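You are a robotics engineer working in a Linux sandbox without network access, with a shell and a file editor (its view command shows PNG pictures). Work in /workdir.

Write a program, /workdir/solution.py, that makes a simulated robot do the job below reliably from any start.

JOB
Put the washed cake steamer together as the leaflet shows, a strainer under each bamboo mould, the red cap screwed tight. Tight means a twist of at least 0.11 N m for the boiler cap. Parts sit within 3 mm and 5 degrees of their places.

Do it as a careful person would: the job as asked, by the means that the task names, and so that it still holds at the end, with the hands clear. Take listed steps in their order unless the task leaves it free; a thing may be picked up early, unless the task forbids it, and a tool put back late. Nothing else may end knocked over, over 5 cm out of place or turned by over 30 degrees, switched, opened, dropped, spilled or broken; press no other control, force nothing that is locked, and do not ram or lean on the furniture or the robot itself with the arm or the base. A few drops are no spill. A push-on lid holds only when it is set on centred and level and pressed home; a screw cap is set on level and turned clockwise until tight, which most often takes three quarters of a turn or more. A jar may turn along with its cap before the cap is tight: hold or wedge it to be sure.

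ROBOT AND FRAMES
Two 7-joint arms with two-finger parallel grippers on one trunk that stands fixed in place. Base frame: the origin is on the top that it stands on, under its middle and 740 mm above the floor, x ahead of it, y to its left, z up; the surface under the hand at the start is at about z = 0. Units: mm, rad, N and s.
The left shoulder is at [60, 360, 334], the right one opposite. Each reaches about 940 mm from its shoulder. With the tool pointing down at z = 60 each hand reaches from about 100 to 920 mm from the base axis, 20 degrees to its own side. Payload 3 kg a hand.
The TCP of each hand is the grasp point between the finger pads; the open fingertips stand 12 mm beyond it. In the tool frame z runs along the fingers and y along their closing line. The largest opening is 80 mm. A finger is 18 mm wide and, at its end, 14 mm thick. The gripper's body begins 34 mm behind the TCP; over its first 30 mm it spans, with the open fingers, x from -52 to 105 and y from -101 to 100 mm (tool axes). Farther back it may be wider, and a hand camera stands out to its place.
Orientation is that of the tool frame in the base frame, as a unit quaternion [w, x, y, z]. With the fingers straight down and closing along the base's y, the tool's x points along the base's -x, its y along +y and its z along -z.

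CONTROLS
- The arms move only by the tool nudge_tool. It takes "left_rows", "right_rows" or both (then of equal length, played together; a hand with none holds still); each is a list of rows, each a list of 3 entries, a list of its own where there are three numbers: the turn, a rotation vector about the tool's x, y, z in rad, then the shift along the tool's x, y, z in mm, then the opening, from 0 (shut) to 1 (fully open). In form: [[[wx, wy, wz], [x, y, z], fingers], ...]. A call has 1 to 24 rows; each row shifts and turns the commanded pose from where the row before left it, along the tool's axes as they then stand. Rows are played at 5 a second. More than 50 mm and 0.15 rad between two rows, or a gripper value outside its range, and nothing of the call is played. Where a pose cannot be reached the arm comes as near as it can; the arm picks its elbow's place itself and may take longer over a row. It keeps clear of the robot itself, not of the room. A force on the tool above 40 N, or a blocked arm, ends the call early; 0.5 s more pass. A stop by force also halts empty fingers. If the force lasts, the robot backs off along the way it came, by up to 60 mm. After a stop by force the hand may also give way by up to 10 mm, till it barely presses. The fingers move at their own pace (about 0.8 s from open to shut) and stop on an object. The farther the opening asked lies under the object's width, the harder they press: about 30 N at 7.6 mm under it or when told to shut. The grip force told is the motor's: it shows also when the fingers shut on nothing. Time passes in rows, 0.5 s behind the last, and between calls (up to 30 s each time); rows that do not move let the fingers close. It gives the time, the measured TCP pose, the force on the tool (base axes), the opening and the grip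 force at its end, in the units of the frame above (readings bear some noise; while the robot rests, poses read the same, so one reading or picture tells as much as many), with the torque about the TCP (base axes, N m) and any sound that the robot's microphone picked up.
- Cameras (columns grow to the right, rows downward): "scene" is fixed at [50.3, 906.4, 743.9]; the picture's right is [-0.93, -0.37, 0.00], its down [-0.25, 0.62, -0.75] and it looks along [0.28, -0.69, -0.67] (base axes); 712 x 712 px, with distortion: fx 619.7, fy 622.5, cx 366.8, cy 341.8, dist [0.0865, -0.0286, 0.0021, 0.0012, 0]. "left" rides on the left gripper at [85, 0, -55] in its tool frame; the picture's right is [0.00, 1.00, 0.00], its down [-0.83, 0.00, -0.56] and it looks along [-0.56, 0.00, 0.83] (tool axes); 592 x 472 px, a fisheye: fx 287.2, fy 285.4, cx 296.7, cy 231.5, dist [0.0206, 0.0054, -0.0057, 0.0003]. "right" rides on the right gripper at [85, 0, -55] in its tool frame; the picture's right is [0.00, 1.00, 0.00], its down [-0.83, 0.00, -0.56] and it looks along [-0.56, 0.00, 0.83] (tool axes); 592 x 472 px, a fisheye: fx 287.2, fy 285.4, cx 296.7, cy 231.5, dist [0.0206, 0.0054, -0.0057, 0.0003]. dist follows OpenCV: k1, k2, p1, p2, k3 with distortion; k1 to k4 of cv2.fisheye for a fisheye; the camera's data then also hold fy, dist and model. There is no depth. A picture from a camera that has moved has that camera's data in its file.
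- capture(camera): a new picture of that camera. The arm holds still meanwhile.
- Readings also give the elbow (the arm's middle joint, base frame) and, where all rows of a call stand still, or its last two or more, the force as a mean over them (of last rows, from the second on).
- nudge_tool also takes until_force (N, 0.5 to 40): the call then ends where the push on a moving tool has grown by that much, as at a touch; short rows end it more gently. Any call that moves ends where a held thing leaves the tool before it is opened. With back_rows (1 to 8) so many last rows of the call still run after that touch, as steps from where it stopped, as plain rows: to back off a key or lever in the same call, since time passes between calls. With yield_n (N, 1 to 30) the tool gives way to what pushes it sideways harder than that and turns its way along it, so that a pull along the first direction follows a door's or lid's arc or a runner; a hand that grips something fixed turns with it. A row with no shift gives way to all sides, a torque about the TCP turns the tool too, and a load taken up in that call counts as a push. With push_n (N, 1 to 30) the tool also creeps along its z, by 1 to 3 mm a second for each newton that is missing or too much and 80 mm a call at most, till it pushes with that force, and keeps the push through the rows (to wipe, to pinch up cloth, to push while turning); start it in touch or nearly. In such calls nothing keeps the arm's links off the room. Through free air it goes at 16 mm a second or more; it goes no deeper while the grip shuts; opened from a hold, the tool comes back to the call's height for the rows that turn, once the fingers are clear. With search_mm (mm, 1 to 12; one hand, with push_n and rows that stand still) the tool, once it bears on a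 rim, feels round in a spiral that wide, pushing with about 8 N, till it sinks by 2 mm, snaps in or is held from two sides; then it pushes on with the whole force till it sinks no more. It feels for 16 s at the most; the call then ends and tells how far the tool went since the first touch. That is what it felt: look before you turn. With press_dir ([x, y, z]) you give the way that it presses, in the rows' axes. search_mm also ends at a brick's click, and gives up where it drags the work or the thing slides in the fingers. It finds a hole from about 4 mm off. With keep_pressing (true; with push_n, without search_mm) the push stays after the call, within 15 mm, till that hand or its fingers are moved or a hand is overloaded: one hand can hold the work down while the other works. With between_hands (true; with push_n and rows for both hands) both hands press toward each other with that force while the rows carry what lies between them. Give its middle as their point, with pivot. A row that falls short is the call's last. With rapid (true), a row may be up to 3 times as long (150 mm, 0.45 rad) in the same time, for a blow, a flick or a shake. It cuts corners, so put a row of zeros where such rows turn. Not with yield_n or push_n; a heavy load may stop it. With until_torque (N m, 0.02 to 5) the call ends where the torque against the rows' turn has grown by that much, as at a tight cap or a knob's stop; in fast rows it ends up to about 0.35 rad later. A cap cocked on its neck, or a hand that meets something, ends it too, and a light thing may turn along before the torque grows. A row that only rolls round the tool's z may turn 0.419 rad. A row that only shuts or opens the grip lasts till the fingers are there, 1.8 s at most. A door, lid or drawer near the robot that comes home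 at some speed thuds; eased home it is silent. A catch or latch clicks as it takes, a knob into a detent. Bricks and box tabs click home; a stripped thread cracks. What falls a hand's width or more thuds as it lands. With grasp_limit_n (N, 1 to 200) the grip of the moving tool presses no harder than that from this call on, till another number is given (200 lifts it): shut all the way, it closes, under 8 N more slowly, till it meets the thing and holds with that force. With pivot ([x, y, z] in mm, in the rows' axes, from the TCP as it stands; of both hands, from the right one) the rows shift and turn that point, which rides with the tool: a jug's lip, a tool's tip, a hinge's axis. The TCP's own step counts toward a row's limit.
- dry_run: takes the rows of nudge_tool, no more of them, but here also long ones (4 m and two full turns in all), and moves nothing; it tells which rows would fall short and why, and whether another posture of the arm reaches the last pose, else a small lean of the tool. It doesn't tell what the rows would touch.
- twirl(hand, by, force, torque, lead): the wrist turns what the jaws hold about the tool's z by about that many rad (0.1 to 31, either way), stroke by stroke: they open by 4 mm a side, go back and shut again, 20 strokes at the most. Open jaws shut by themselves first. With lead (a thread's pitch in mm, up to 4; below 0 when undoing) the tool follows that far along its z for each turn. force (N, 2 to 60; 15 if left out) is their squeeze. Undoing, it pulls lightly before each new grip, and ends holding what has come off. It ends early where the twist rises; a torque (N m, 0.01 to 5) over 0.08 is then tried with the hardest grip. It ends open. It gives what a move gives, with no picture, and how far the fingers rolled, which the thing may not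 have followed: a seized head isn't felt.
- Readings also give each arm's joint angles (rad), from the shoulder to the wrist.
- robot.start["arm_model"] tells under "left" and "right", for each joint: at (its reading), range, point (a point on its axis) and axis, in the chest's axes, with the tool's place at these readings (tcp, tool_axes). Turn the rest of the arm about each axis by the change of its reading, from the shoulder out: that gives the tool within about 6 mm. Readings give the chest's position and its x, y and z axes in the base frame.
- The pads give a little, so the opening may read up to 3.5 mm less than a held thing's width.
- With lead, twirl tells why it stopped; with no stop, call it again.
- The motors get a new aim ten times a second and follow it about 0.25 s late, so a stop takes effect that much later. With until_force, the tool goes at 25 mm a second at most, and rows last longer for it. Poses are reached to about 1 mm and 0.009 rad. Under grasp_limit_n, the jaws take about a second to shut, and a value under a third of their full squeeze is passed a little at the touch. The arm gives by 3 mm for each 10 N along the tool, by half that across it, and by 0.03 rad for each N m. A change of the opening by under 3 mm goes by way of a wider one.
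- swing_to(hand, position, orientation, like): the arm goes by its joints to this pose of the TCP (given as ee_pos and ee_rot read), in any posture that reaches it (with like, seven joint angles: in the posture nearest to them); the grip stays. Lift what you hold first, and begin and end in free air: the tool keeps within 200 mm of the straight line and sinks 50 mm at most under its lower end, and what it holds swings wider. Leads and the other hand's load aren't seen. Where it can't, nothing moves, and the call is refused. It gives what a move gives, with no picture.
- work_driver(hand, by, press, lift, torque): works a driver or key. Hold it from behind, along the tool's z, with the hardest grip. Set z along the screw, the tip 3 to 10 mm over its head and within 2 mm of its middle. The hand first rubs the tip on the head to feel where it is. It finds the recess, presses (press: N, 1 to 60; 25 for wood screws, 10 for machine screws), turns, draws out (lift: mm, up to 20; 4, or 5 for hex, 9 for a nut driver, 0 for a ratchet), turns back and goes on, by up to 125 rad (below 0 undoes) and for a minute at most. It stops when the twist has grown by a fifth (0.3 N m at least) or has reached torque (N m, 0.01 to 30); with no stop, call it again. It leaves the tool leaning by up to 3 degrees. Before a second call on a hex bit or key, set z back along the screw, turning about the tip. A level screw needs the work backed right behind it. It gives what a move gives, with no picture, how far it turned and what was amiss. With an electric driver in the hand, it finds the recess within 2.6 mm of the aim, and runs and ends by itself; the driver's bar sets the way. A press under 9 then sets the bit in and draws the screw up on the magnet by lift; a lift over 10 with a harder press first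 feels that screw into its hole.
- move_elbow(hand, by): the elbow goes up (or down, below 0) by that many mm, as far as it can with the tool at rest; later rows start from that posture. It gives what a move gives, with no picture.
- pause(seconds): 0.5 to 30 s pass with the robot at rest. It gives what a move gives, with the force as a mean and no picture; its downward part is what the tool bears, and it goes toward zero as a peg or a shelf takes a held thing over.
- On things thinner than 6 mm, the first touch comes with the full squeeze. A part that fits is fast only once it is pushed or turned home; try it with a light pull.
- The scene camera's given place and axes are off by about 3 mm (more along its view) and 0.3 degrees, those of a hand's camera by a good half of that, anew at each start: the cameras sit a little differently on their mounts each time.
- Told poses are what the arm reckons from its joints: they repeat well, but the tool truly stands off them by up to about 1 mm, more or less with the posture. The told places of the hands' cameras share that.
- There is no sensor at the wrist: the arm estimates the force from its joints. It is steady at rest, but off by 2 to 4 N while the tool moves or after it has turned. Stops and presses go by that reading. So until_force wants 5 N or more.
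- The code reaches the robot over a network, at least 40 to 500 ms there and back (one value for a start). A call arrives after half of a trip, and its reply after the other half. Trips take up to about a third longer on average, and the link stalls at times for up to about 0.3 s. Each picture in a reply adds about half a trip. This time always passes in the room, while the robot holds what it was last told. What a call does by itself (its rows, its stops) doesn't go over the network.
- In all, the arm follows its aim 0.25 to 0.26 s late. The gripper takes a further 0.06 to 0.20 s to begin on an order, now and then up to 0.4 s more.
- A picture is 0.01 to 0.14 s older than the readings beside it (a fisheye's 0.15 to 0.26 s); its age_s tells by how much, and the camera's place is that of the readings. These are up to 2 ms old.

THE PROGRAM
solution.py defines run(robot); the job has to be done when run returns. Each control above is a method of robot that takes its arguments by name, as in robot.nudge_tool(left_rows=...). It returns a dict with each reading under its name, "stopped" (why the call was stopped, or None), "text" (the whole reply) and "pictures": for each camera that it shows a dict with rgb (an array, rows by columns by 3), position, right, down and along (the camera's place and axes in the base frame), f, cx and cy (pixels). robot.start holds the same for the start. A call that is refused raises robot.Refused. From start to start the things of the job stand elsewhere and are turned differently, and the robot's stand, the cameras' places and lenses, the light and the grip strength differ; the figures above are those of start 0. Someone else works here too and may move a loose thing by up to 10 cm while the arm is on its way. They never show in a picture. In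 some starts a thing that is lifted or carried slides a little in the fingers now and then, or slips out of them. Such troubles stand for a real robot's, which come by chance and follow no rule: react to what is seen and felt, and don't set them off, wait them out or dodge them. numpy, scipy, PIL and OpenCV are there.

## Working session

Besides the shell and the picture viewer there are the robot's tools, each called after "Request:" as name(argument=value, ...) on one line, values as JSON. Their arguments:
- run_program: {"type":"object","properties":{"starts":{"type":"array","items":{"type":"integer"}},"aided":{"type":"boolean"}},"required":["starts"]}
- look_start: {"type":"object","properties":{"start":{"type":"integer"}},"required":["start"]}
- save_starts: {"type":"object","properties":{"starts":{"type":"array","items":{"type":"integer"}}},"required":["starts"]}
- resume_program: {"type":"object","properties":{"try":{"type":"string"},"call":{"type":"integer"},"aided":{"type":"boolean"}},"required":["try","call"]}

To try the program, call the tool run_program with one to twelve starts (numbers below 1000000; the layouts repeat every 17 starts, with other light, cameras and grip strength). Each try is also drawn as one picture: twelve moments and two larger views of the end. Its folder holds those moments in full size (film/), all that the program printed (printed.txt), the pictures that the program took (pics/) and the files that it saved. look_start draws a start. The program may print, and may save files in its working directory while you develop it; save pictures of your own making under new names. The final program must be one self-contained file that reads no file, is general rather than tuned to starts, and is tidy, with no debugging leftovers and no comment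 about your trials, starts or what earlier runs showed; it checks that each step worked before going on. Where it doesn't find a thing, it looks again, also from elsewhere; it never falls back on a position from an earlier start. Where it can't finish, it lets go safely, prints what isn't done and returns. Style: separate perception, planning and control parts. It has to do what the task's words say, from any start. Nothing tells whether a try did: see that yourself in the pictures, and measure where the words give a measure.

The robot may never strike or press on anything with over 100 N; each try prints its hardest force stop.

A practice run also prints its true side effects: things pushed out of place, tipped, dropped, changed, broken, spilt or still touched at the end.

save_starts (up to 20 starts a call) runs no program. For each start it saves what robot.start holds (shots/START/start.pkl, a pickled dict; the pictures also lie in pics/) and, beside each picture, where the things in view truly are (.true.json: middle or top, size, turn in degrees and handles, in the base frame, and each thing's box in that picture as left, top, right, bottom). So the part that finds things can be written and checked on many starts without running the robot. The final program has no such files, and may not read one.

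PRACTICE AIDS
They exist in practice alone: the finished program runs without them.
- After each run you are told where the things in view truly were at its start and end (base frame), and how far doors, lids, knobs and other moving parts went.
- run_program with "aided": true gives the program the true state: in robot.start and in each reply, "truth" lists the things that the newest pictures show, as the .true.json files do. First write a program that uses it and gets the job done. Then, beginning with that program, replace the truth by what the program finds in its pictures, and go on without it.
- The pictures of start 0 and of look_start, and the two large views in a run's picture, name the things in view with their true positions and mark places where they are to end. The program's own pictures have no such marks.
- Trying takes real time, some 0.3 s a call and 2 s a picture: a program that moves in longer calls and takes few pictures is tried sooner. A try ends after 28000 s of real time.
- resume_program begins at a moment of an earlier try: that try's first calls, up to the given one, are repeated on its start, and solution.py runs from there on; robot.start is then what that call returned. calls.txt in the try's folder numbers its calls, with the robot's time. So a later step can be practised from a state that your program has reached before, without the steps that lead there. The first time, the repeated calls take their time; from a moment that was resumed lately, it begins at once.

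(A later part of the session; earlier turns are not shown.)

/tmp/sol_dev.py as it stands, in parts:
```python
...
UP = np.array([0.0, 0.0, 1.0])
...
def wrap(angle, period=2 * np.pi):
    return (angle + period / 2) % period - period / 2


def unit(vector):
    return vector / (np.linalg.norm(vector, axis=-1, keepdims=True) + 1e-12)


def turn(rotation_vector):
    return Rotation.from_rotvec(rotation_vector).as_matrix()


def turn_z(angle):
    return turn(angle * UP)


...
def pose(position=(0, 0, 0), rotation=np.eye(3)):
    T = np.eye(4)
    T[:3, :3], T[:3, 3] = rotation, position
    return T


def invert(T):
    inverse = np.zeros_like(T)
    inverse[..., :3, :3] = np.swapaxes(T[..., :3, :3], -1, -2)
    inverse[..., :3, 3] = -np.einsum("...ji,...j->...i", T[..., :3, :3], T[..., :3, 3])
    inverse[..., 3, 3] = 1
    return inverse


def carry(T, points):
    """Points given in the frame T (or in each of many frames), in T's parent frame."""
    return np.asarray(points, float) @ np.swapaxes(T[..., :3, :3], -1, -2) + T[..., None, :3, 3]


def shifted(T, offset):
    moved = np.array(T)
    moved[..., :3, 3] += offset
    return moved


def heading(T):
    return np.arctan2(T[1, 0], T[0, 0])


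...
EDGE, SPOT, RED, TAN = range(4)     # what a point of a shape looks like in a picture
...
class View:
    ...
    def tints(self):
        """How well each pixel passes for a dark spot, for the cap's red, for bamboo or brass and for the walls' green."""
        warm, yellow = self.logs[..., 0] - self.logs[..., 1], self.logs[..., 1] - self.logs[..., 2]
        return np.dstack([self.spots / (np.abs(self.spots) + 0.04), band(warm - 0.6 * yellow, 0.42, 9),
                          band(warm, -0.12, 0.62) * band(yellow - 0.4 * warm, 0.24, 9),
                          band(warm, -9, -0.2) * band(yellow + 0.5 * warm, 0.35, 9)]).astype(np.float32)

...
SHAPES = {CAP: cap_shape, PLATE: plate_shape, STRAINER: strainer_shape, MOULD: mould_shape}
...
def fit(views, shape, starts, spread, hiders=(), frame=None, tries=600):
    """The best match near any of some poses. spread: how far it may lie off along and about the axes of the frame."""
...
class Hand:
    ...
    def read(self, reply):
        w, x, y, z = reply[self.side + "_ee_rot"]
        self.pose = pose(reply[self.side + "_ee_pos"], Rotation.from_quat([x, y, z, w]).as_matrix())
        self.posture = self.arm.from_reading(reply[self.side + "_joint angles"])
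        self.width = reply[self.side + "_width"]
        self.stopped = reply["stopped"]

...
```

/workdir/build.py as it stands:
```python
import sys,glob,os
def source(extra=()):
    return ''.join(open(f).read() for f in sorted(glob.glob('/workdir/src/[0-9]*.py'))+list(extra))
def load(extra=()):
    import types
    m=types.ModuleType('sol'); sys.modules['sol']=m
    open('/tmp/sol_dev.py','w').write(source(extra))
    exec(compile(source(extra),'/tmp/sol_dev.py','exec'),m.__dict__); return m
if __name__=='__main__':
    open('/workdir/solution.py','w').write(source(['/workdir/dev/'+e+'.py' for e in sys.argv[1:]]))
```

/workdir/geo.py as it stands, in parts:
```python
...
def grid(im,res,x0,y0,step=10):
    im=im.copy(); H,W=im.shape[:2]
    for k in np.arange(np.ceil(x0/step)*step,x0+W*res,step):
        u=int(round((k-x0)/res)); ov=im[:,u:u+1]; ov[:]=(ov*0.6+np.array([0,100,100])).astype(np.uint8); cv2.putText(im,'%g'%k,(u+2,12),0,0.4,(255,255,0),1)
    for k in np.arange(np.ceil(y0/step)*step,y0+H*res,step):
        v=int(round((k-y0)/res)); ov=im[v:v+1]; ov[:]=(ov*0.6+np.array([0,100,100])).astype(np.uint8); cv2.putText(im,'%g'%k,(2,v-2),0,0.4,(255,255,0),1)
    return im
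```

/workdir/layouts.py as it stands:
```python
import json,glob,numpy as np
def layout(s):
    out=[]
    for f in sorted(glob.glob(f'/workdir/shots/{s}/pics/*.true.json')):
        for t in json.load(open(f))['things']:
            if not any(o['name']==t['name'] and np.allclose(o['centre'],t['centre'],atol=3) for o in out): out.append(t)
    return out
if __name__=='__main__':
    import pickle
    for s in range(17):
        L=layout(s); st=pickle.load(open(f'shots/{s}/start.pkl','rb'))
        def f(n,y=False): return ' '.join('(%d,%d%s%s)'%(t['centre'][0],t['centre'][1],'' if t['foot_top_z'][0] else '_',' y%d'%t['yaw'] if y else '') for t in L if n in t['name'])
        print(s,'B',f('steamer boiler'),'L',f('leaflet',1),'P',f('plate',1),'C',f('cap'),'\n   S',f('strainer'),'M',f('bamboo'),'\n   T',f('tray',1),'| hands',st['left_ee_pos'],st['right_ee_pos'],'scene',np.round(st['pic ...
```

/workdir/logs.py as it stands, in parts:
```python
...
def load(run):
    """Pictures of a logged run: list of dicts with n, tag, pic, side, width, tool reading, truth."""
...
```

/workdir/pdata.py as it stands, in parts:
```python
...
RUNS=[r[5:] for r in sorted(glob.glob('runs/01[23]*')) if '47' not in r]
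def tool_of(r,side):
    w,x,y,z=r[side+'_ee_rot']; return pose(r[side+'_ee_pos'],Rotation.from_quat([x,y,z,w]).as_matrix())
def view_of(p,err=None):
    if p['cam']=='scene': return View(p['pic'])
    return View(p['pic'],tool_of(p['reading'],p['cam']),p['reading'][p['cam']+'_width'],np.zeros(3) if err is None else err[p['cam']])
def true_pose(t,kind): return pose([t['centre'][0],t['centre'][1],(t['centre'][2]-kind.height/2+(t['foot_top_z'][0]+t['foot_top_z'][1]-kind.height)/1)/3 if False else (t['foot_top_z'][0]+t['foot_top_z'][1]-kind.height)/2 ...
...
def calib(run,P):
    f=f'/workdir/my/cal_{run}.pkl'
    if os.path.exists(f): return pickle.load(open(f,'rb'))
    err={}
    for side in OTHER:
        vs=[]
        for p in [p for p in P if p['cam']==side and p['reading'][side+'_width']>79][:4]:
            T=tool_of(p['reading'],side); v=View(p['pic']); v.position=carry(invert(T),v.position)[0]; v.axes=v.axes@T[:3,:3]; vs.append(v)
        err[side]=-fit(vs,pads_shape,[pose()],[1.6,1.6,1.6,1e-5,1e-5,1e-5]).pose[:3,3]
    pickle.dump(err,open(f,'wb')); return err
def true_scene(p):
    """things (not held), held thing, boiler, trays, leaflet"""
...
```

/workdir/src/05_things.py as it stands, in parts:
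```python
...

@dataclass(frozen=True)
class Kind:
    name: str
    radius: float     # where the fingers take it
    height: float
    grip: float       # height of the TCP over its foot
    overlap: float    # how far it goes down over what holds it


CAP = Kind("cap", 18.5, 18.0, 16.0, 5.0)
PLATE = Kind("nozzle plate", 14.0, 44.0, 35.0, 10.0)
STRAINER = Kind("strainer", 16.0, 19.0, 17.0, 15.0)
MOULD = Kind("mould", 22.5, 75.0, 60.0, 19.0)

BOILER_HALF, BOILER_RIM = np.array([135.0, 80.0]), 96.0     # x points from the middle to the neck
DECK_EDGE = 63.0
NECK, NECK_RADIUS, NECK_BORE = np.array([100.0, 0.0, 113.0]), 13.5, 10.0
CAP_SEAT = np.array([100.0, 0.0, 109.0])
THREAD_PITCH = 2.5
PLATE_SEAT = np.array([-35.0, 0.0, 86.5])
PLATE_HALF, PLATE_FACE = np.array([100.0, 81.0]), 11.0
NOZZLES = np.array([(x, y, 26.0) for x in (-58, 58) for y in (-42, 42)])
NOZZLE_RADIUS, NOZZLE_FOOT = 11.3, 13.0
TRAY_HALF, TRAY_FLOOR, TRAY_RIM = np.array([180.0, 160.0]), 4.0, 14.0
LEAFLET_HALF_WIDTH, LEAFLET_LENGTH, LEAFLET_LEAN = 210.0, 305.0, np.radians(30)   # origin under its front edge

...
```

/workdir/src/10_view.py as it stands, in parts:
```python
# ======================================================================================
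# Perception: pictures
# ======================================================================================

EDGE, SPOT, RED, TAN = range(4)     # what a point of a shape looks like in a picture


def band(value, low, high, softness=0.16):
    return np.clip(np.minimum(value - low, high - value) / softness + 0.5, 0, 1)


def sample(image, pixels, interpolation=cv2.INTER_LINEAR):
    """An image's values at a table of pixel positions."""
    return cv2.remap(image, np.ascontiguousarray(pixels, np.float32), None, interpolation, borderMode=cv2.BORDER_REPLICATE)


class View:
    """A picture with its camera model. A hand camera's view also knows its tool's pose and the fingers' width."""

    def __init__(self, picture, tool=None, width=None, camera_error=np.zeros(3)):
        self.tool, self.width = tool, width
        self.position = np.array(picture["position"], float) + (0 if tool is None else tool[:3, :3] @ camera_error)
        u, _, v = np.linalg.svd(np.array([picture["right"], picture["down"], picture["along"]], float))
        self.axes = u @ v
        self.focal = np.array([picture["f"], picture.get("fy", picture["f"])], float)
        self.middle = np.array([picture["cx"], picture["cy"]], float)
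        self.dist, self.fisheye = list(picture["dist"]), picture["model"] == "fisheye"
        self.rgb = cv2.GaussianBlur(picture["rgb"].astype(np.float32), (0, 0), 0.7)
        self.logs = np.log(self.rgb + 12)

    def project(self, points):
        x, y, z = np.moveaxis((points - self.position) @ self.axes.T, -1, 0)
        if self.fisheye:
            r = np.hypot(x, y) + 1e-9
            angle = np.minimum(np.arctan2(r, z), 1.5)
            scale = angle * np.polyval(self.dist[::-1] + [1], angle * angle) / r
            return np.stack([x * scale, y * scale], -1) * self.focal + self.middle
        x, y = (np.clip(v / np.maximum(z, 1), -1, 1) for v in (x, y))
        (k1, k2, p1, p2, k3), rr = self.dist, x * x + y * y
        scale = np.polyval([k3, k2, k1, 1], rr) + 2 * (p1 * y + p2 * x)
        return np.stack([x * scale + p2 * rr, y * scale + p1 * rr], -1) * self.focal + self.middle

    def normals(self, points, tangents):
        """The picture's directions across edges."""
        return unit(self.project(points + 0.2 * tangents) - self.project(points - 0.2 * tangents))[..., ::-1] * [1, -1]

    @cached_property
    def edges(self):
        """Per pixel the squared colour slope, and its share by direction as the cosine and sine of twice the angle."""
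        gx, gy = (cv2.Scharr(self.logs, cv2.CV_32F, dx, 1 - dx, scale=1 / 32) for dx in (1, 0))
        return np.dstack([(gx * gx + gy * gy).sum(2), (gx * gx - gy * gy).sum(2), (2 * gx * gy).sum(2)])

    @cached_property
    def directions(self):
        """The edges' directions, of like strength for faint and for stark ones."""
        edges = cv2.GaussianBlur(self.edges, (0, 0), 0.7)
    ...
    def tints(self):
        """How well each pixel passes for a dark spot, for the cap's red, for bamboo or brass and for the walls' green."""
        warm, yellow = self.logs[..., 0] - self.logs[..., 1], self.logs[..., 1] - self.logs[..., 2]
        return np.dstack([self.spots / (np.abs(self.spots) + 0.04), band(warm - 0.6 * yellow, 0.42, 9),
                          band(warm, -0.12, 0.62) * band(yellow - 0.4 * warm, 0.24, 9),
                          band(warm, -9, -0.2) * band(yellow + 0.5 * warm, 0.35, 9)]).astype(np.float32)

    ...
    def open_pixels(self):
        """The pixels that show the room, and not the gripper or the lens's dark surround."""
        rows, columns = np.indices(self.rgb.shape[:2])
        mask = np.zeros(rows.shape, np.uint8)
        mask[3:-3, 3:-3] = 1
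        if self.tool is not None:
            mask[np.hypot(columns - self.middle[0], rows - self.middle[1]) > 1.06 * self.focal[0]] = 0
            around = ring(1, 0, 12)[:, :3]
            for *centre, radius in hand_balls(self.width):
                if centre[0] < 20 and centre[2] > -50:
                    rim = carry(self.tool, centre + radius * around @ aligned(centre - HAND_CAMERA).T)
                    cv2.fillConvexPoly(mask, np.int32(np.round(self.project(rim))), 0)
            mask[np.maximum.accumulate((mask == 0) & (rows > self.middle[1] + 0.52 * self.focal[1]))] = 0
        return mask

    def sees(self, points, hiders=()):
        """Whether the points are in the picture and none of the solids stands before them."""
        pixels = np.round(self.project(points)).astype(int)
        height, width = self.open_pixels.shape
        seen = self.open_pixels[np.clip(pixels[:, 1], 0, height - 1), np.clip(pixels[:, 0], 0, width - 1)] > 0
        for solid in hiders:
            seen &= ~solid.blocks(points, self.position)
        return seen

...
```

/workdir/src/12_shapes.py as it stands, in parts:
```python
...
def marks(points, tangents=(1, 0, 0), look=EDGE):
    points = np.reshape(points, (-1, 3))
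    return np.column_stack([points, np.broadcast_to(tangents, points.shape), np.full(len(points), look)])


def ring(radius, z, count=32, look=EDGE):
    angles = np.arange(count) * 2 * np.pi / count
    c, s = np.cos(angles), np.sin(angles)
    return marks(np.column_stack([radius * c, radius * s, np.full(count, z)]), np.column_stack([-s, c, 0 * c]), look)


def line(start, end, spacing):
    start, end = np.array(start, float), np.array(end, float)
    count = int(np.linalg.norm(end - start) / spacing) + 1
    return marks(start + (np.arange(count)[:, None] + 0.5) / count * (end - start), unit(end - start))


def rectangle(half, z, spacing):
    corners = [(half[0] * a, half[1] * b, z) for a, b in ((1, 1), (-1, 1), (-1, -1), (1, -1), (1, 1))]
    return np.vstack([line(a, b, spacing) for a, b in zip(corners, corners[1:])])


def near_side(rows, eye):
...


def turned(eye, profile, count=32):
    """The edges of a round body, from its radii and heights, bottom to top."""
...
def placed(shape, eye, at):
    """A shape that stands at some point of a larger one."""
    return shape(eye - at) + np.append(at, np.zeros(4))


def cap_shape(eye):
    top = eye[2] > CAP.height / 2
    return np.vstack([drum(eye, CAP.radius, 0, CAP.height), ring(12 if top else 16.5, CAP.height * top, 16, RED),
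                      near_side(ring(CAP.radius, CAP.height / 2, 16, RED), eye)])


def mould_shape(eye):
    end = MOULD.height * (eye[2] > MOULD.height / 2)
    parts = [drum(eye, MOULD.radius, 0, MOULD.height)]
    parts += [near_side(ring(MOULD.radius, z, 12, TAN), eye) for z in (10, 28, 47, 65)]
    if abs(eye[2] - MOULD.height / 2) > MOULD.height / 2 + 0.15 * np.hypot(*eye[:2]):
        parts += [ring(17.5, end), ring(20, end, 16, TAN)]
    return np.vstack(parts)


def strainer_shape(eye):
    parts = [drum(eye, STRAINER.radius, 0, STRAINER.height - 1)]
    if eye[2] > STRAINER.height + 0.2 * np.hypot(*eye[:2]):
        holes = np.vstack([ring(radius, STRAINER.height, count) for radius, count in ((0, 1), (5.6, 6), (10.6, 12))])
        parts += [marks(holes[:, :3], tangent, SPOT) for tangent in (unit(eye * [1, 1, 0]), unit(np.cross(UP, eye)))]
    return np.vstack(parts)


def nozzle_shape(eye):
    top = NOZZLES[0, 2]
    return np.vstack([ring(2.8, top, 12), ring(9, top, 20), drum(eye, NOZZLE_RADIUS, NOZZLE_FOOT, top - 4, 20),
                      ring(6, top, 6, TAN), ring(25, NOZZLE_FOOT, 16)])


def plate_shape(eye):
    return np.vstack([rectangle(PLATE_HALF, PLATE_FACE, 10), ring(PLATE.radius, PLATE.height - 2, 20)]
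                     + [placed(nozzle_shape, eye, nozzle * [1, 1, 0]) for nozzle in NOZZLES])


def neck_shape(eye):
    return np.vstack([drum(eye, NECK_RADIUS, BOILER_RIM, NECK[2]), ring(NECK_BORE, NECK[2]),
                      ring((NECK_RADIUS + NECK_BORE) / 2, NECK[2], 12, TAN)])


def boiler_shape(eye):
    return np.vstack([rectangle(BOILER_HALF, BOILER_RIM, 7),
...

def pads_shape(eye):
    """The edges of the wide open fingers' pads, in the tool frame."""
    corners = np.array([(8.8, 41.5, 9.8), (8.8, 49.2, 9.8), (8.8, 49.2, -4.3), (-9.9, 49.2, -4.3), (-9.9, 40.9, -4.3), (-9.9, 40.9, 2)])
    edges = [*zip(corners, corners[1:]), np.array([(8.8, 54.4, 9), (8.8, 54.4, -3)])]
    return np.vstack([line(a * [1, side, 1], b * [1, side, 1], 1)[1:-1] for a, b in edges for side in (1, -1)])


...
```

```bash
cd /workdir && export OMP_NUM_THREADS=1 OPENBLAS_NUM_THREADS=1 && python3 - <<'E'
s=open('src/12_shapes.py').read()
a=s.index('def cap_shape('); b=s.index('def pads_shape(')
s=s[:a]+'''def cap_shape(eye):
    top = eye[2] > CAP.height / 2
    return np.vstack([turned(eye, [(18.1, 0), (18.1, 16.4), (17, CAP.height)]),
                      ring(12 if top else 16.5, CAP.height * top, 16, RED), near_side(ring(18.1, CAP.height / 2, 16, RED), eye)])


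def mould_shape(eye):
    end = MOULD.height * (eye[2] > MOULD.height / 2)
    parts = [turned(eye, [(MOULD.radius, 0), (MOULD.radius, MOULD.height)])]
    parts += [near_side(ring(MOULD.radius, z, 12, TAN), eye) for z in (10, 28, 47, 65)]
    if abs(eye[2] - MOULD.height / 2) > MOULD.height / 2 + 0.15 * np.hypot(*eye[:2]):
        parts += [ring(17.9, end), ring(20.2, end, 16, TAN)]
    return np.vstack(parts)


def strainer_shape(eye):
    parts = [turned(eye, [(STRAINER.radius, 0), (STRAINER.radius, 16.8), (14, STRAINER.height)])]
    if eye[2] > STRAINER.height + 0.2 * np.hypot(*eye[:2]):
        holes = np.vstack([ring(radius, STRAINER.height, count) for radius, count in ((0, 1), (5.5, 6), (10.5, 12))])
        parts += [marks(holes[:, :3], tangent, SPOT) for tangent in (unit(eye * [1, 1, 0]), unit(np.cross(UP, eye)))]
    return np.vstack(parts)


def nozzle_shape(eye):
    top = NOZZLES[0, 2]
    return np.vstack([turned(eye, [(NOZZLE_RADIUS, NOZZLE_FOOT), (NOZZLE_RADIUS, top - 3.5), (9, top)], 20),
                      ring(2.7, top, 12), ring(6, top, 10, TAN), near_side(ring(24.5, NOZZLE_FOOT, 24), eye)])


def bare_plate_shape(eye):
    return np.vstack([rectangle(PLATE_HALF, PLATE_FACE, 8), turned(eye, [(13.7, 24), (13.7, 40.8), (11.5, PLATE.height)], 20)])


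def plate_shape(eye):
    return np.vstack([bare_plate_shape(eye)] + [placed(nozzle_shape, eye, nozzle * [1, 1, 0]) for nozzle in NOZZLES])


def neck_shape(eye):
    return np.vstack([turned(eye, [(NECK_RADIUS, BOILER_RIM + 1), (NECK_RADIUS, NECK[2])]), ring(NECK_BORE, NECK[2]),
                      ring((NECK_RADIUS + NECK_BORE) / 2, NECK[2], 12, TAN)])


def boiler_shape(eye):
    return np.vstack([rectangle(BOILER_HALF, BOILER_RIM, 7),
                      line((DECK_EDGE, -BOILER_HALF[1], BOILER_RIM), (DECK_EDGE, BOILER_HALF[1], BOILER_RIM), 5)])


def tray_shape(eye):
    return rectangle(TRAY_HALF - 1, TRAY_RIM - 2, 10)


def leaflet_shape(eye):
    sheet = rectangle((LEAFLET_LENGTH / 2, LEAFLET_HALF_WIDTH), 0, 10)
    frame = pose([1, 0, 2], turn([0, LEAFLET_LEAN - np.pi / 2, 0])) @ pose([LEAFLET_LENGTH / 2, 0, 0])
    return marks(carry(frame, sheet[:, :3]), sheet[:, 3:6] @ frame[:3, :3].T)


'''+s[b:]
open('src/12_shapes.py','w').write(s)
s=open('src/05_things.py').read()
s=s.replace("np.array([135.0, 80.0]), 96.0 ","np.array([134.8, 79.8]), 95.0 ").replace("DECK_EDGE = 63.0","DECK_EDGE = 62.5")
s=s.replace("np.array([100.0, 0.0, 113.0]), 13.5, 10.0","np.array([100.0, 0.0, 113.2]), 13.2, 9.9")
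s=s.replace("np.array([100.0, 81.0]), 11.0","np.array([99.9, 80.8]), 10.8").replace("(x, y, 26.0)","(x, y, 26.5)").replace("11.3, 13.0","11.7, 13.0")
s=s.replace("210.0, 305.0","211.0, 304.0")
open('src/05_things.py','w').write(s)
E
cat > m22.py <<'E'
from pdata import *
ims=[]
for r in ['013_start35','013_start41','013_start45']:
    st,P=logs.load(r); p=P[4]; v=view_of(p)
    g=cv2.GaussianBlur(np.log(p['pic']['rgb'].astype(np.float32)+12).mean(2),(0,0),0.9)
    xx,yy,xy=(cv2.Sobel(g,cv2.CV_32F,a,b,scale=0.25) for a,b in ((2,0),(0,2),(1,1)))
    low=(xx+yy)/2-np.sqrt(((xx-yy)/2)**2+xy**2)
    s=cv2.GaussianBlur(np.minimum(np.maximum(low-1.5*np.median(np.abs(low[v.open_pixels>0])),0),0.02),(0,0),3)
    print(np.median(np.abs(low[v.open_pixels>0])))
    ims+=[p['pic']['rgb'],np.uint8(np.clip(s/0.003,0,1)*255),np.uint8(v.tints[...,1:]*255)]
logs.sheet(ims,['']*9,3,'my/a.png',0.85)
E
python3 m22.py
```

```text
0.0062250076
0.0034792437
0.0056022187
```

View /workdir/my/a.png

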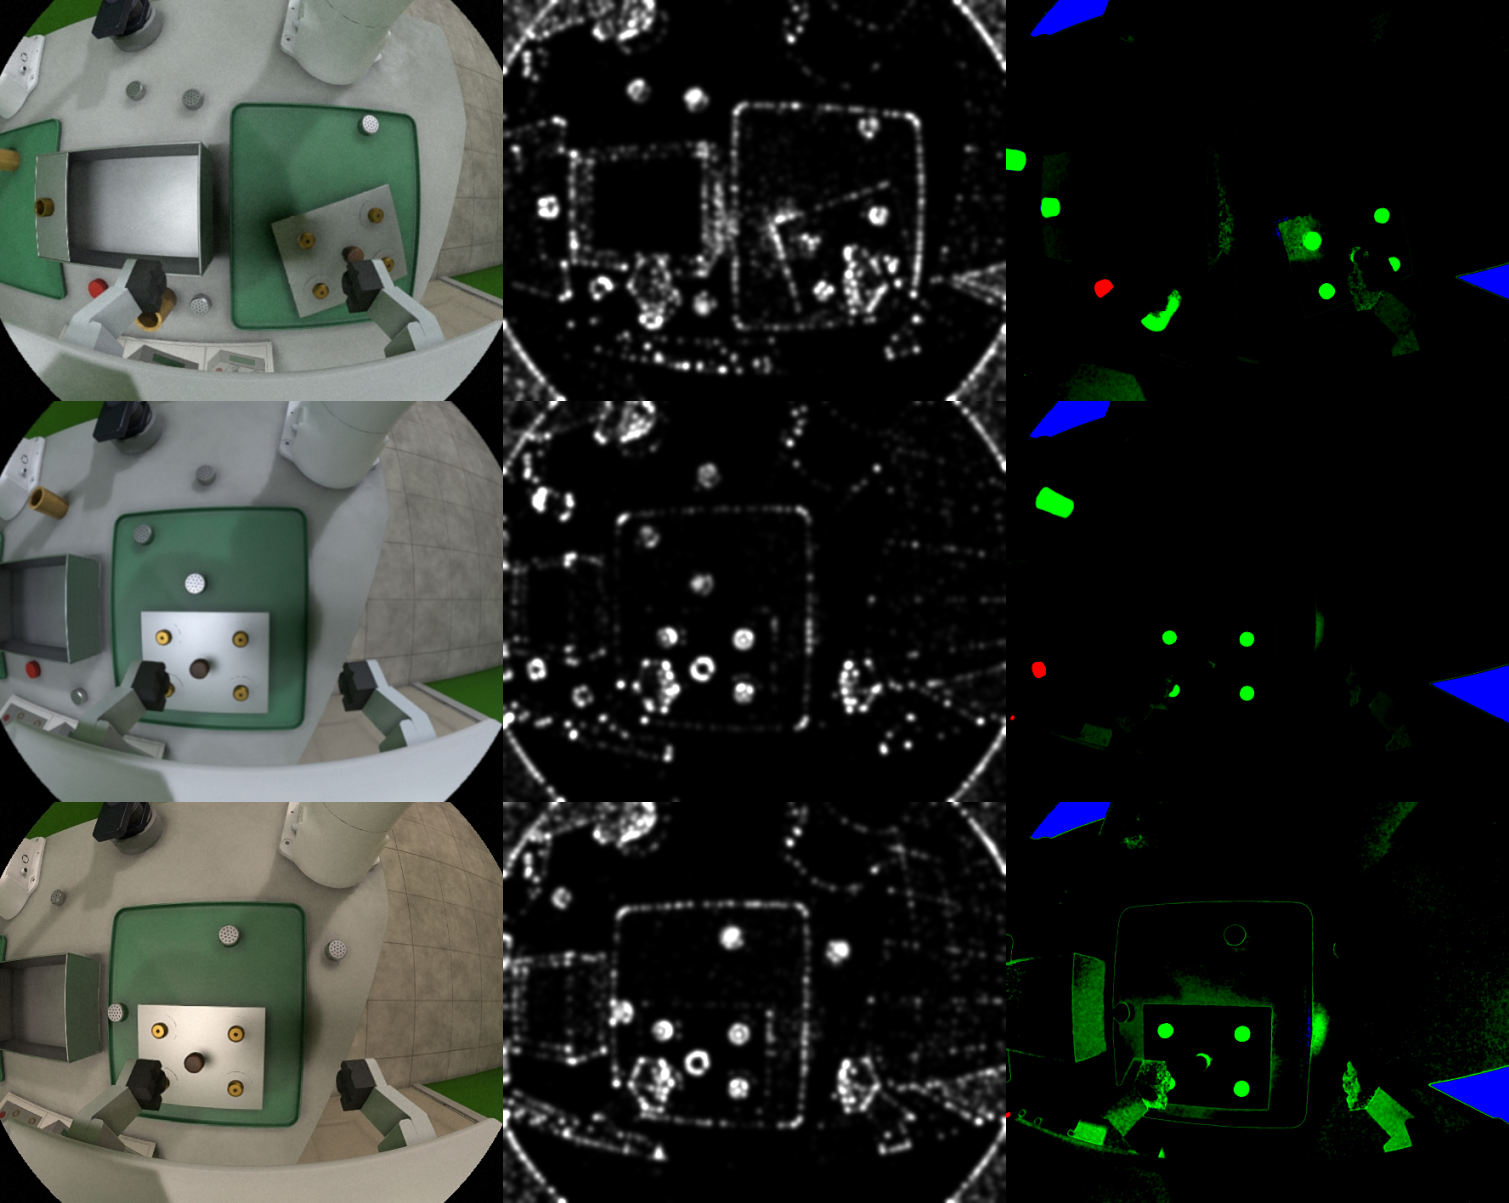

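```bash
cd /workdir && export OMP_NUM_THREADS=1 OPENBLAS_NUM_THREADS=1 && python3 - <<'E'
s=open('src/10_view.py').read()
a=s.index('class View:'); b=s.index('    def project(')
head='''class Image:
    """Colours, and the edges, spots and tints in them."""

    def __init__(self, rgb):
        self.rgb = rgb
        self.logs = np.log(cv2.GaussianBlur(rgb, (0, 0), 0.7) + 12)

'''
a2=s.index('    @cached_property\n    def edges'); b2=s.index('    @cached_property\n    def open_pixels')
feats=s[a2:b2]
s=s[:a]+head+feats+'''
@dataclass
class Camera:
    """How a camera differs from what is told of it."""
    error: np.ndarray = field(default_factory=lambda: np.zeros(3))      # of its place, in the tool frame
    gain: np.ndarray = field(default_factory=lambda: np.ones(3))        # takes out its colour cast


class View(Image):
    """A picture with its camera model. With a hand camera go its tool's pose, the fingers' width and their load's solids."""

    def __init__(self, picture, camera=Camera(), tool=np.eye(4), width=None, load=()):
        super().__init__((picture["rgb"] * camera.gain).astype(np.float32))
        self.tool, self.width, self.load = tool, width, load
        self.position = np.array(picture["position"], float) + tool[:3, :3] @ camera.error
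        u, _, v = np.linalg.svd(np.array([picture["right"], picture["down"], picture["along"]], float))
        self.axes = u @ v
        self.focal = np.array([picture["f"], picture.get("fy", picture["f"])], float)
        self.middle = np.array([picture["cx"], picture["cy"]], float)
        self.dist, self.fisheye = list(picture["dist"]), picture["model"] == "fisheye"

'''+s[b:a2]+s[b2:]
s=s.replace("if self.tool is not None:","if self.width is not None:").replace("        for solid in hiders:\n","        for solid in (*hiders, *self.load):\n")
s=s.replace("band(warm - 0.6 * yellow, 0.42, 9)","band(warm - 0.6 * yellow, 0.3, 9)")
open('src/10_view.py','w').write(s)
open('src/15_map.py','w').write('''

# ======================================================================================
# Perception: searching the table
# ======================================================================================

class TopView:
    """What some views show of level planes over a part of the table: x along the columns, y along the rows."""

    CELL = 2.0

    def __init__(self, views, low, high):
        self.views, self.layers = views, {}
        self.grid = np.dstack(np.meshgrid(*(np.arange(a, b, self.CELL) for a, b in zip(low, high))))

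    def layer(self, z):
        """Per cell the edges' directions, the tints, and how well the views see it."""
        if z not in self.layers:
            points = np.dstack([self.grid, np.full(self.grid.shape[:2], z)])
            total, weights = 0.0, 0.0
            for view in self.views:
                pixels = view.project(points)
                weight = cv2.erode(sample(view.open_pixels, pixels, cv2.INTER_NEAREST), np.ones((3, 3)))
                weight = (weight * (unit(view.position - points)[..., 2] ** 3 * 350 / abs(view.position[2] - z)) ** 2)[..., None]
                total = total + weight * np.dstack([Image(sample(view.rgb, pixels)).directions, sample(view.tints, pixels)])
                weights = weights + weight
            self.layers[z] = np.dstack([total / (weights + 0.01), weights]).astype(np.float32)
        return self.layers[z]

    def agreement(self, shape, at):
        """For each cell how well the views show the level parts of a shape that has been shifted there."""
        rows = shape(carry(invert(at), 2000 * UP)[0])
        points, tangents, looks = carry(at, rows[:, :3]), rows[:, 3:6] @ at[:3, :3].T, rows[:, 6].astype(int)
        cells, levels = np.round(points[:, :2] / self.CELL).astype(int), 6 * np.round(points[:, 2] / 6)
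        margin = np.abs(cells).max()
        height, width = self.grid.shape[:2]
        total, count = np.zeros((height, width), np.float32), 0
        for z in np.unique(levels):
            chosen = np.flatnonzero((levels == z) & (looks != SPOT) & (np.abs(tangents[:, 2]) < 0.1))
            if len(chosen) < 0.08 * len(rows):
                continue
            layer = np.pad(np.moveaxis(self.layer(z), 2, 0), ((0, 0), (margin, margin), (margin, margin)))
            for (column, row), (x, y, _), look in zip(cells[chosen] + margin, tangents[chosen], looks[chosen]):
                seen = layer[:, row:row + height, column:column + width]
                total += float(y * y - x * x) * seen[0] - float(2 * x * y) * seen[1] if look == EDGE else seen[1 + look]
            count += len(chosen)
        return total / max(count, 1)

    def proposals(self, shape, poses, count, apart):
        """The likeliest places for a shape in any of some poses over the origin, as poses."""
        best, which = np.full(self.grid.shape[:2], -1.0), np.zeros(self.grid.shape[:2], int)
        for number, at in enumerate(poses):
            score = self.agreement(shape, at)
            which[score > best] = number
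            best = np.maximum(best, score)
        rows, columns = np.nonzero((best == ndimage.maximum_filter(best, int(2 * apart / self.CELL) + 1)) & (best > 0.1))
        order = np.argsort(-best[rows, columns])[:count]
        self.scores = best[rows[order], columns[order]]
        return [shifted(poses[which[cell]], np.append(self.grid[cell], 0)) for cell in zip(rows[order], columns[order])]
''')
s=open('pdata.py').read()
s=s.replace("View(p['pic'],tool_of(p['reading'],p['cam']),p['reading'][p['cam']+'_width'],np.zeros(3) if err is None else err[p['cam']])","View(p['pic'],Camera() if err is None else err[p['cam']],tool_of(p['reading'],p['cam']),p['reading'][p['cam']+'_width'])")
s=s.replace("    if os.path.exists(f): return pickle.load(open(f,'rb'))\n","    if os.path.exists(f): return {k:Camera(*v) for k,v in pickle.load(open(f,'rb')).items()}\n")
s=s.replace("        err[side]=-fit(vs,pads_shape,[pose()],[1.6,1.6,1.6,1e-5,1e-5,1e-5]).pose[:3,3]\n    pickle.dump(err,open(f,'wb')); return err",
"""        logs_=np.vstack([v.logs[::4,::4].reshape(-1,3) for v in vs]); tint=logs_-logs_.mean(1,keepdims=True)
        pale=(np.linalg.norm(tint,axis=1)<0.25)&(logs_.mean(1)>4.6)&(logs_.max(1)<5.5)
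        err[side]=(-fit(vs,pads_shape,[pose()],[1.6,1.6,1.6,1e-5,1e-5,1e-5]).pose[:3,3],np.exp(-np.median(tint[pale],0)))
    pickle.dump(err,open(f,'wb')); return calib(run,P)""")
open('pdata.py','w').write(s)
E
rm my/cal_*; cat > m23.py <<'E'
from pdata import *
for r in RUNS[int(sys.argv[1])::2]:
    st,P=logs.load(r); err=calib(r,P)
    Q=[p for p in P if 'survey' in p['tag'] or (p['n']==0 and p['cam']!='scene')]
    V=[view_of(p,err) for p in Q]; t0=time.time()
    top=TopView(V,(0,-760),(700,700))
    T={}
    for p in Q+P[:1]:
        sc,_=true_scene(p)
        for n,L in [('boiler',[sc.boiler]),('leaflet',[sc.leaflet]),('tray',sc.trays)]+[(k.name,[t.pose for t in sc.things if t.kind is k]) for k in SHAPES]:
            for at in L:
                if at is not None and not any(np.abs(at-u).max()<3 for u in T.setdefault(n,[])): T[n].append(at)
    print(r,{k:(v.error,v.gain) for k,v in err.items()})
    yaws=lambda a,b,s,z=0:[pose([0,0,z],turn_z(np.radians(y))) for y in np.arange(a,b,s)]
    for n,shape,poses,count,apart in [('boiler',boiler_shape,yaws(0,360,4),3,10),('tray',tray_shape,yaws(-90,90,3),4,40),('leaflet',leaflet_shape,yaws(-21,22,3),4,10),('nozzle plate',plate_shape,yaws(0,180,4,2),3,20),
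        ('cap',cap_shape,yaws(0,1,1,2),3,15),('mould',mould_shape,yaws(0,1,1,2),6,15),('strainer',strainer_shape,yaws(0,1,1,2),14,15)]:
        t1=time.time(); pr=top.proposals(shape,poses,count,apart)
        print('   ',n,len(T.get(n,[])),'%.1fs'%(time.time()-t1),' '.join('%.2f%s'%(s,'*' if any(np.linalg.norm((at-u)[:2,3])<6 and (n in('cap','mould','strainer') or abs(wrap(heading(at)-heading(u),np.pi))<0.07) for u in T.get(n,[])) else '') for s,at in zip(top.scores,pr)))
E
python3 m23.py 0 > /tmp/o1 2>&1 & python3 m23.py 1 > /tmp/o2 2>&1; wait; cat /tmp/o1 /tmp/o2
```

```text
012_start22 {'left': (array([ 2.61, -0.17, -2.59]), array([0.93, 0.99, 1.08], dtype=float32)), 'right': (array([ 3.45, -0.03, -3.06]), array([0.99, 0.98, 1.04], dtype=float32))}
    boiler 1 7.7s 0.68* 0.53 0.45
    tray 2 4.9s 0.84* 0.79* 0.55 0.40
    leaflet 1 2.1s 0.45 0.40 0.40 0.39
    nozzle plate 1 12.8s 0.66* 0.30 0.30
    cap 1 0.1s 0.90* 0.66 0.65
    mould 4 0.7s 0.93* 0.89* 0.84* 0.83* 0.45 0.42
    strainer 4 0.1s 0.89* 0.89* 0.85* 0.84 0.82 0.81 0.79 0.78 0.68 0.66 0.64 0.63* 0.59 0.55
012_start33 {'left': (array([-0.71,  0.9 , -0.74]), array([0.99, 0.97, 1.04], dtype=float32)), 'right': (array([-1.05,  0.56,  2.75]), array([0.98, 0.98, 1.05], dtype=float32))}
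    boiler 1 8.4s 0.68* 0.52 0.47
    tray 2 4.8s 0.83* 0.75* 0.49 0.44
    leaflet 1 2.2s 0.48 0.43 0.42 0.39
    nozzle plate 1 9.7s 0.61* 0.28 0.26
    cap 1 0.0s 0.84* 0.66 0.63
    mould 4 0.7s 0.91* 0.91* 0.90* 0.79* 0.52 0.40
    strainer 4 0.1s 0.83* 0.81 0.79 0.77 0.73 0.71 0.69 0.66 0.65* 0.56* 0.56 0.51* 0.48 0.48
013_start35 {'left': (array([-2.3 ,  0.26,  2.55]), array([1.01, 0.98, 1.01], dtype=float32)), 'right': (array([-0.18,  0.59, -0.63]), array([1.  , 0.98, 1.03], dtype=float32))}
    boiler 1 8.4s 0.63* 0.47 0.46
    tray 2 5.2s 0.83* 0.76* 0.55 0.48
    leaflet 1 2.4s 0.45 0.43 0.42 0.39
    nozzle plate 1 12.2s 0.66* 0.28 0.28
    cap 1 0.1s 0.80* 0.66 0.51
    mould 4 0.6s 0.92* 0.90* 0.84* 0.80* 0.48 0.36
    strainer 4 0.0s 0.89* 0.82 0.73 0.71 0.71 0.68 0.66* 0.55 0.51* 0.51 0.50 0.49* 0.45 0.40
013_start37 {'left': (array([0.23, 1.46, 3.47]), array([0.99, 0.97, 1.04], dtype=float32)), 'right': (array([-0.11, -2.04,  0.7 ]), array([1.04, 0.96, 1.  ], dtype=float32))}
    boiler 1 7.8s 0.70* 0.56 0.52
    tray 3 5.2s 0.87* 0.79* 0.58 0.51
    leaflet 1 2.0s 0.52 0.49 0.48 0.44
    nozzle plate 1 11.7s 0.72* 0.36 0.33
    cap 1 0.0s 0.86* 0.68 0.63
    mould 4 0.8s 0.92* 0.85* 0.84* 0.83* 0.39 0.35
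    strainer 4 0.0s 0.89* 0.87 0.85 0.85 0.85 0.84* 0.71* 0.71 0.67 0.66 0.56* 0.50 0.48 0.43
013_start41 {'left': (array([ 0.9 , -1.04, -1.05]), array([1.03, 0.99, 0.99], dtype=float32)), 'right': (array([ 1.2 , -0.64, -1.88]), array([1.06, 0.98, 0.97], dtype=float32))}
    boiler 1 8.3s 0.65* 0.52 0.43
    tray 2 4.8s 0.84* 0.77* 0.61 0.48
    leaflet 1 1.9s 0.53 0.52 0.51 0.51
    nozzle plate 1 11.2s 0.64* 0.31 0.28
    cap 1 0.0s 0.80* 0.70 0.67
    mould 4 0.7s 0.85* 0.82* 0.81* 0.77* 0.39 0.37
    strainer 4 0.0s 0.91* 0.87* 0.84 0.83 0.79 0.77 0.77* 0.69 0.66* 0.62 0.49 0.49 0.48 0.46
013_start44 {'left': (array([-1.96, -0.26,  0.35]), array([0.98, 0.98, 1.04], dtype=float32)), 'right': (array([ 0.82, -0.38, -1.56]), array([0.99, 0.98, 1.04], dtype=float32))}
    boiler 1 7.7s 0.69* 0.54 0.51
    tray 2 5.0s 0.84* 0.80* 0.54 0.51
    leaflet 1 2.4s 0.52 0.51 0.47 0.45
    nozzle plate 1 9.8s 0.66* 0.34 0.28
    cap 1 0.0s 0.89* 0.69 0.63
    mould 4 0.6s 0.93* 0.92* 0.92* 0.84* 0.57 0.43
    strainer 4 0.0s 0.87* 0.83* 0.82 0.82 0.80 0.79 0.76 0.73* 0.72* 0.70 0.69 0.55 0.50 0.45
013_start46 {'left': (array([-1.98, -0.67,  3.49]), array([0.93, 0.97, 1.11], dtype=float32)), 'right': (array([ 1.58,  0.81, -1.45]), array([0.94, 0.97, 1.1 ], dtype=float32))}
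    boiler 1 7.7s 0.66* 0.50 0.44
    tray 2 5.1s 0.82* 0.79* 0.54 0.44
    leaflet 1 2.0s 0.53 0.53 0.53 0.48
    nozzle plate 1 9.2s 0.69* 0.33 0.29
    cap 1 0.0s 0.85* 0.62 0.58
    mould 4 0.6s 0.91* 0.91* 0.87* 0.83* 0.49 0.45
    strainer 4 0.0s 0.81 0.81* 0.79 0.77 0.76 0.71 0.65 0.64* 0.61* 0.59 0.57 0.52* 0.51 0.47
012_start26 {'left': (array([-0.27,  0.21, -1.5 ]), array([1.02, 0.97, 1.01], dtype=float32)), 'right': (array([-1.11,  1.3 ,  0.72]), array([1.  , 0.97, 1.04], dtype=float32))}
    boiler 1 9.3s 0.74* 0.54 0.44
    tray 2 5.0s 0.87* 0.73* 0.52 0.47
    leaflet 1 2.4s 0.43 0.43 0.43 0.40
    nozzle plate 1 12.1s 0.64* 0.28 0.28
    cap 1 0.0s 0.84* 0.62 0.61
    mould 4 0.7s 0.91* 0.87* 0.85* 0.77* 0.39 0.38
    strainer 4 0.0s 0.85 0.83* 0.81 0.81 0.79 0.70 0.65 0.59 0.56* 0.55* 0.52* 0.49 0.45 0.43
013_start34 {'left': (array([-0.82, -0.32, -0.57]), array([1.03, 0.97, 1.01], dtype=float32)), 'right': (array([0.11, 1.15, 1.47]), array([0.98, 0.97, 1.05], dtype=float32))}
    boiler 1 8.3s 0.69* 0.50 0.47
    tray 2 4.5s 0.83* 0.79* 0.54 0.51
    leaflet 1 1.7s 0.57 0.56 0.55 0.53
    nozzle plate 1 9.2s 0.68* 0.32 0.29
    cap 1 0.0s 0.84* 0.60 0.58
    mould 4 0.6s 0.92* 0.91* 0.90* 0.90* 0.37 0.37
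    strainer 4 0.1s 0.86 0.83 0.83 0.81* 0.80 0.76* 0.75 0.72 0.70* 0.68* 0.56 0.52 0.47 0.47
013_start36 {'left': (array([-0.79, -1.03, -1.58]), array([0.97, 0.97, 1.07], dtype=float32)), 'right': (array([ 1.64,  0.68, -1.43]), array([0.99, 0.97, 1.05], dtype=float32))}
    boiler 1 7.9s 0.73* 0.59 0.42
    tray 2 6.1s 0.85* 0.78* 0.55 0.47
    leaflet 1 2.4s 0.47 0.45 0.45 0.44
    nozzle plate 1 11.1s 0.68* 0.34 0.32
    cap 1 0.1s 0.87* 0.65 0.56
    mould 4 0.7s 0.91* 0.87* 0.82* 0.81* 0.36 0.31
    strainer 4 0.1s 0.85* 0.80 0.78 0.76 0.74 0.67 0.66* 0.65* 0.64 0.54* 0.44 0.43 0.43 0.41
013_start40 {'left': (array([-1.63, -0.33, -1.36]), array([0.96, 0.97, 1.08], dtype=float32)), 'right': (array([ 2.36,  0.55, -3.32]), array([0.98, 0.97, 1.06], dtype=float32))}
    boiler 1 8.1s 0.70* 0.54 0.46
    tray 2 5.6s 0.85* 0.83* 0.57 0.54
    leaflet 1 2.1s 0.55 0.51 0.49 0.48
    nozzle plate 1 11.0s 0.64* 0.32 0.30
    cap 1 0.0s 0.87* 0.66 0.64
    mould 4 0.6s 0.90* 0.86* 0.85* 0.78* 0.44 0.40
    strainer 4 0.1s 0.89* 0.85 0.85 0.85 0.84* 0.77 0.75 0.65* 0.62 0.61 0.60* 0.58 0.58 0.45
013_start42 {'left': (array([-0.21,  1.61,  0.97]), array([0.93, 0.98, 1.09], dtype=float32)), 'right': (array([-0.14, -2.66,  0.8 ]), array([0.97, 0.97, 1.07], dtype=float32))}
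    boiler 1 7.9s 0.69* 0.55 0.46
    tray 2 4.9s 0.83* 0.72* 0.53 0.41
    leaflet 1 2.1s 0.47 0.47 0.45 0.44
    nozzle plate 1 12.1s 0.63* 0.30 0.29
    cap 1 0.0s 0.87* 0.65 0.64
    mould 4 0.6s 0.87* 0.86* 0.84* 0.81* 0.39 0.38
    strainer 4 0.0s 0.89* 0.86* 0.83 0.82 0.81 0.80 0.76 0.64* 0.60* 0.58 0.57 0.56 0.52 0.48
013_start45 {'left': (array([-0.36, -0.28, -0.56]), array([0.92, 0.98, 1.11], dtype=float32)), 'right': (array([-0.19, -0.36,  0.51]), array([0.94, 0.98, 1.09], dtype=float32))}
    boiler 1 8.5s 0.69* 0.52 0.50
    tray 2 6.0s 0.80* 0.76* 0.61 0.49
    leaflet 1 2.3s 0.55 0.53 0.48 0.48
    nozzle plate 1 9.7s 0.69* 0.31 0.30
    cap 1 0.0s 0.88* 0.64 0.56
    mould 4 0.7s 0.93* 0.90* 0.85* 0.83* 0.61 0.37
    strainer 4 0.0s 0.84* 0.83 0.81 0.79 0.79 0.78 0.75* 0.62* 0.57 0.56 0.54 0.49 0.49 0.49
013_start48 {'left': (array([-0.17,  2.11,  1.37]), array([0.97, 0.97, 1.07], dtype=float32)), 'right': (array([-0.03, -0.87,  0.92]), array([0.98, 0.97, 1.05], dtype=float32))}
    boiler 1 7.1s 0.69* 0.52 0.45
    tray 2 4.4s 0.80* 0.72 0.50 0.49
    leaflet 1 1.8s 0.49 0.49 0.47 0.46
    nozzle plate 1 10.1s 0.63* 0.29 0.28
    cap 1 0.0s 0.84* 0.70 0.69
    mould 4 0.5s 0.89* 0.86* 0.85* 0.84* 0.40 0.39
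    strainer 4 0.1s 0.91* 0.91* 0.83 0.79 0.75 0.74* 0.69 0.67* 0.67 0.56 0.55 0.44 0.43 0.41
```

```bash
cd /workdir && export OMP_NUM_THREADS=1 OPENBLAS_NUM_THREADS=1 && python3 - <<'E'
from layouts import layout
for n in range(17):
    T=layout(n); B=[t for t in T if 'steamer boiler' in t['name']][0]
    print(n,B['centre'][:2],B['yaw'],[(t['name'][:9],t['centre'][0],t['centre'][1]-B['centre'][1],t['yaw'],t['tilt'],t['foot_top_z']) for t in T if any(k in t['name'] for k in('leaflet','tray','plate'))])
E
grep -n "position" shots/*/pics/000_scene.json | head -0; python3 - <<'E'
import json
for n in range(17): print(n,json.load(open(f'/workdir/shots/{n}/pics/000_scene.json'))['position'],end='; ')
E
```

```text
0 [335.0, 25.0] -90.0 [('nozzle pl', 415.0, 376.0, -165.0, 1, [4.0, 50.0]), ('steamer l', 653.0, 10.0, -94.0, 0, [0.0, 265.0]), ('mould tra', 355.0, -320.0, -90.0, 0, [0.0, 14.0])]
1 [335.0, 25.0] -90.0 [('nozzle pl', 406.0, 340.0, -72.0, 0, [4.0, 48.0]), ('steamer l', 670.0, 21.0, -87.0, 0, [0.0, 265.0]), ('mould tra', 348.0, -331.0, -89.0, 0, [0.0, 14.0])]
2 [335.0, -75.0] -90.0 [('nozzle pl', 409.0, 324.0, 177.0, 0, [4.0, 48.0]), ('mould tra', 339.0, -331.0, -87.0, 0, [0.0, 14.0]), ('steamer l', 670.0, -12.0, -91.0, 0, [0.0, 265.0])]
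3 [335.0, 25.0] -90.0 [('nozzle pl', 348.0, 367.0, 173.0, 0, [4.0, 48.0]), ('steamer l', 645.0, 47.0, -89.0, 0, [0.0, 265.0]), ('mould tra', 355.0, -320.0, -90.0, 0, [0.0, 14.0])]
4 [335.0, 25.0] -90.0 [('nozzle pl', 376.0, 323.0, -171.0, 0, [4.0, 48.0]), ('steamer l', 638.0, 5.0, -89.0, 0, [0.0, 265.0]), ('mould tra', 326.0, -332.0, -93.0, 0, [0.0, 14.0])]
5 [335.0, 25.0] -90.0 [('nozzle pl', 411.0, 327.0, -90.0, 0, [4.0, 48.0]), ('steamer l', 670.0, 20.0, -91.0, 0, [0.0, 265.0]), ('mould tra', 323.0, -345.0, -94.0, 0, [0.0, 14.0])]
6 [335.0, 25.0] -90.0 [('nozzle pl', 420.0, 320.0, -90.0, 0, [4.0, 48.0]), ('steamer l', 657.0, -49.0, -85.0, 0, [0.0, 265.0]), ('mould tra', 355.0, -320.0, -90.0, 0, [0.0, 14.0])]
7 [335.0, -175.0] -90.0 [('nozzle pl', 420.0, 320.0, -90.0, 0, [4.0, 48.0]), ('steamer l', 660.0, 26.0, -94.0, 0, [0.0, 265.0]), ('mould tra', 341.0, -352.0, -89.0, 0, [0.0, 14.0]), ('nozzle tr', 355.0, 320.0, -90.0, 0, [0.0, 14.0])]
8 [335.0, 25.0] -90.0 [('nozzle pl', 420.0, 320.0, -90.0, 0, [4.0, 48.0]), ('steamer l', 662.0, -7.0, -91.0, 0, [0.0, 265.0]), ('mould tra', 337.0, -325.0, -94.0, 0, [0.0, 14.0])]
9 [335.0, -75.0] -90.0 [('nozzle pl', 420.0, 320.0, -90.0, 0, [4.0, 48.0]), ('steamer l', 660.0, -21.0, -94.0, 0, [0.0, 265.0]), ('mould tra', 328.0, -330.0, -89.0, 0, [0.0, 14.0])]
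10 [335.0, 25.0] -90.0 [('nozzle pl', 418.0, 284.0, 179.0, 0, [4.0, 48.0]), ('steamer l', 651.0, -23.0, -91.0, 0, [0.0, 265.0]), ('mould tra', 337.0, -327.0, -95.0, 0, [0.0, 14.0])]
11 [335.0, -175.0] -90.0 [('nozzle pl', 412.0, 315.0, -91.0, 0, [4.0, 48.0]), ('steamer l', 661.0, 9.0, -94.0, 0, [0.0, 265.0]), ('mould tra', 340.0, -351.0, -94.0, 0, [0.0, 14.0]), ('nozzle tr', 347.0, 316.0, -91.0, 0, [0.0, 14.0])]
12 [335.0, -175.0] -90.0 [('nozzle pl', 412.0, 368.0, -7.0, 0, [4.0, 48.0]), ('steamer l', 655.0, 16.0, -94.0, 0, [0.0, 265.0]), ('mould tra', 335.0, -322.0, -90.0, 0, [0.0, 14.0])]
13 [335.0, -175.0] -90.0 [('nozzle pl', 403.0, 355.0, 109.0, 0, [4.0, 48.0]), ('mould tra', 319.0, -342.0, -98.0, 0, [0.0, 14.0]), ('steamer l', 658.0, -1.0, -91.0, 0, [0.0, 265.0]), ('nozzle tr', 355.0, 320.0, -90.0, 0, [0.0, 14.0])]
14 [335.0, 25.0] -90.0 [('nozzle pl', 414.0, 344.0, -74.0, 0, [4.0, 48.0]), ('steamer l', 659.0, 17.0, -86.0, 0, [0.0, 265.0]), ('mould tra', 347.0, -316.0, -91.0, 0, [0.0, 14.0])]
15 [335.0, 25.0] -90.0 [('nozzle pl', 410.0, 312.0, -90.0, 0, [4.0, 48.0]), ('steamer l', 658.0, 37.0, -87.0, 0, [0.0, 265.0]), ('nozzle tr', 345.0, 312.0, -90.0, 0, [0.0, 14.0]), ('mould tra', 350.0, -313.0, -90.0, 0, [0.0, 14.0])]
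16 [335.0, -175.0] -90.0 [('nozzle pl', 420.0, 320.0, -90.0, 0, [4.0, 48.0]), ('steamer l', 675.0, -26.0, -89.0, 0, [0.0, 265.0]), ('mould tra', 356.0, -341.0, -102.0, 0, [0.0, 14.0]), ('nozzle tr', 355.0, 320.0, -90.0, 0, [0.0, 14.0])]
0 [50.3, 906.4, 743.9]; 1 [-31.4, -13.2, 1079.0]; 2 [115.1, 665.5, 772.4]; 3 [-65.4, -70.2, 1170.7]; 4 [-35.9, -62.2, 1100.0]; 5 [150.3, 855.8, 667.0]; 6 [-98.3, 8.4, 892.3]; 7 [-155.6, 228.6, 961.7]; 8 [37.9, 816.0, 575.0]; 9 [-51.0, -9.4, 1077.8]; 10 [8.2, -33.3, 1143.6]; 11 [-20.0, 64.3, 1140.0]; 12 [198.0, 603.7, 702.5]; 13 [-869.2, 2210.9, 1323.4]; 14 [-115.5, -69.3, 1134.8]; 15 [62.9, -112.5, 1108.9]; 16 [-27.1, -30.4, 1126.1]; 
```

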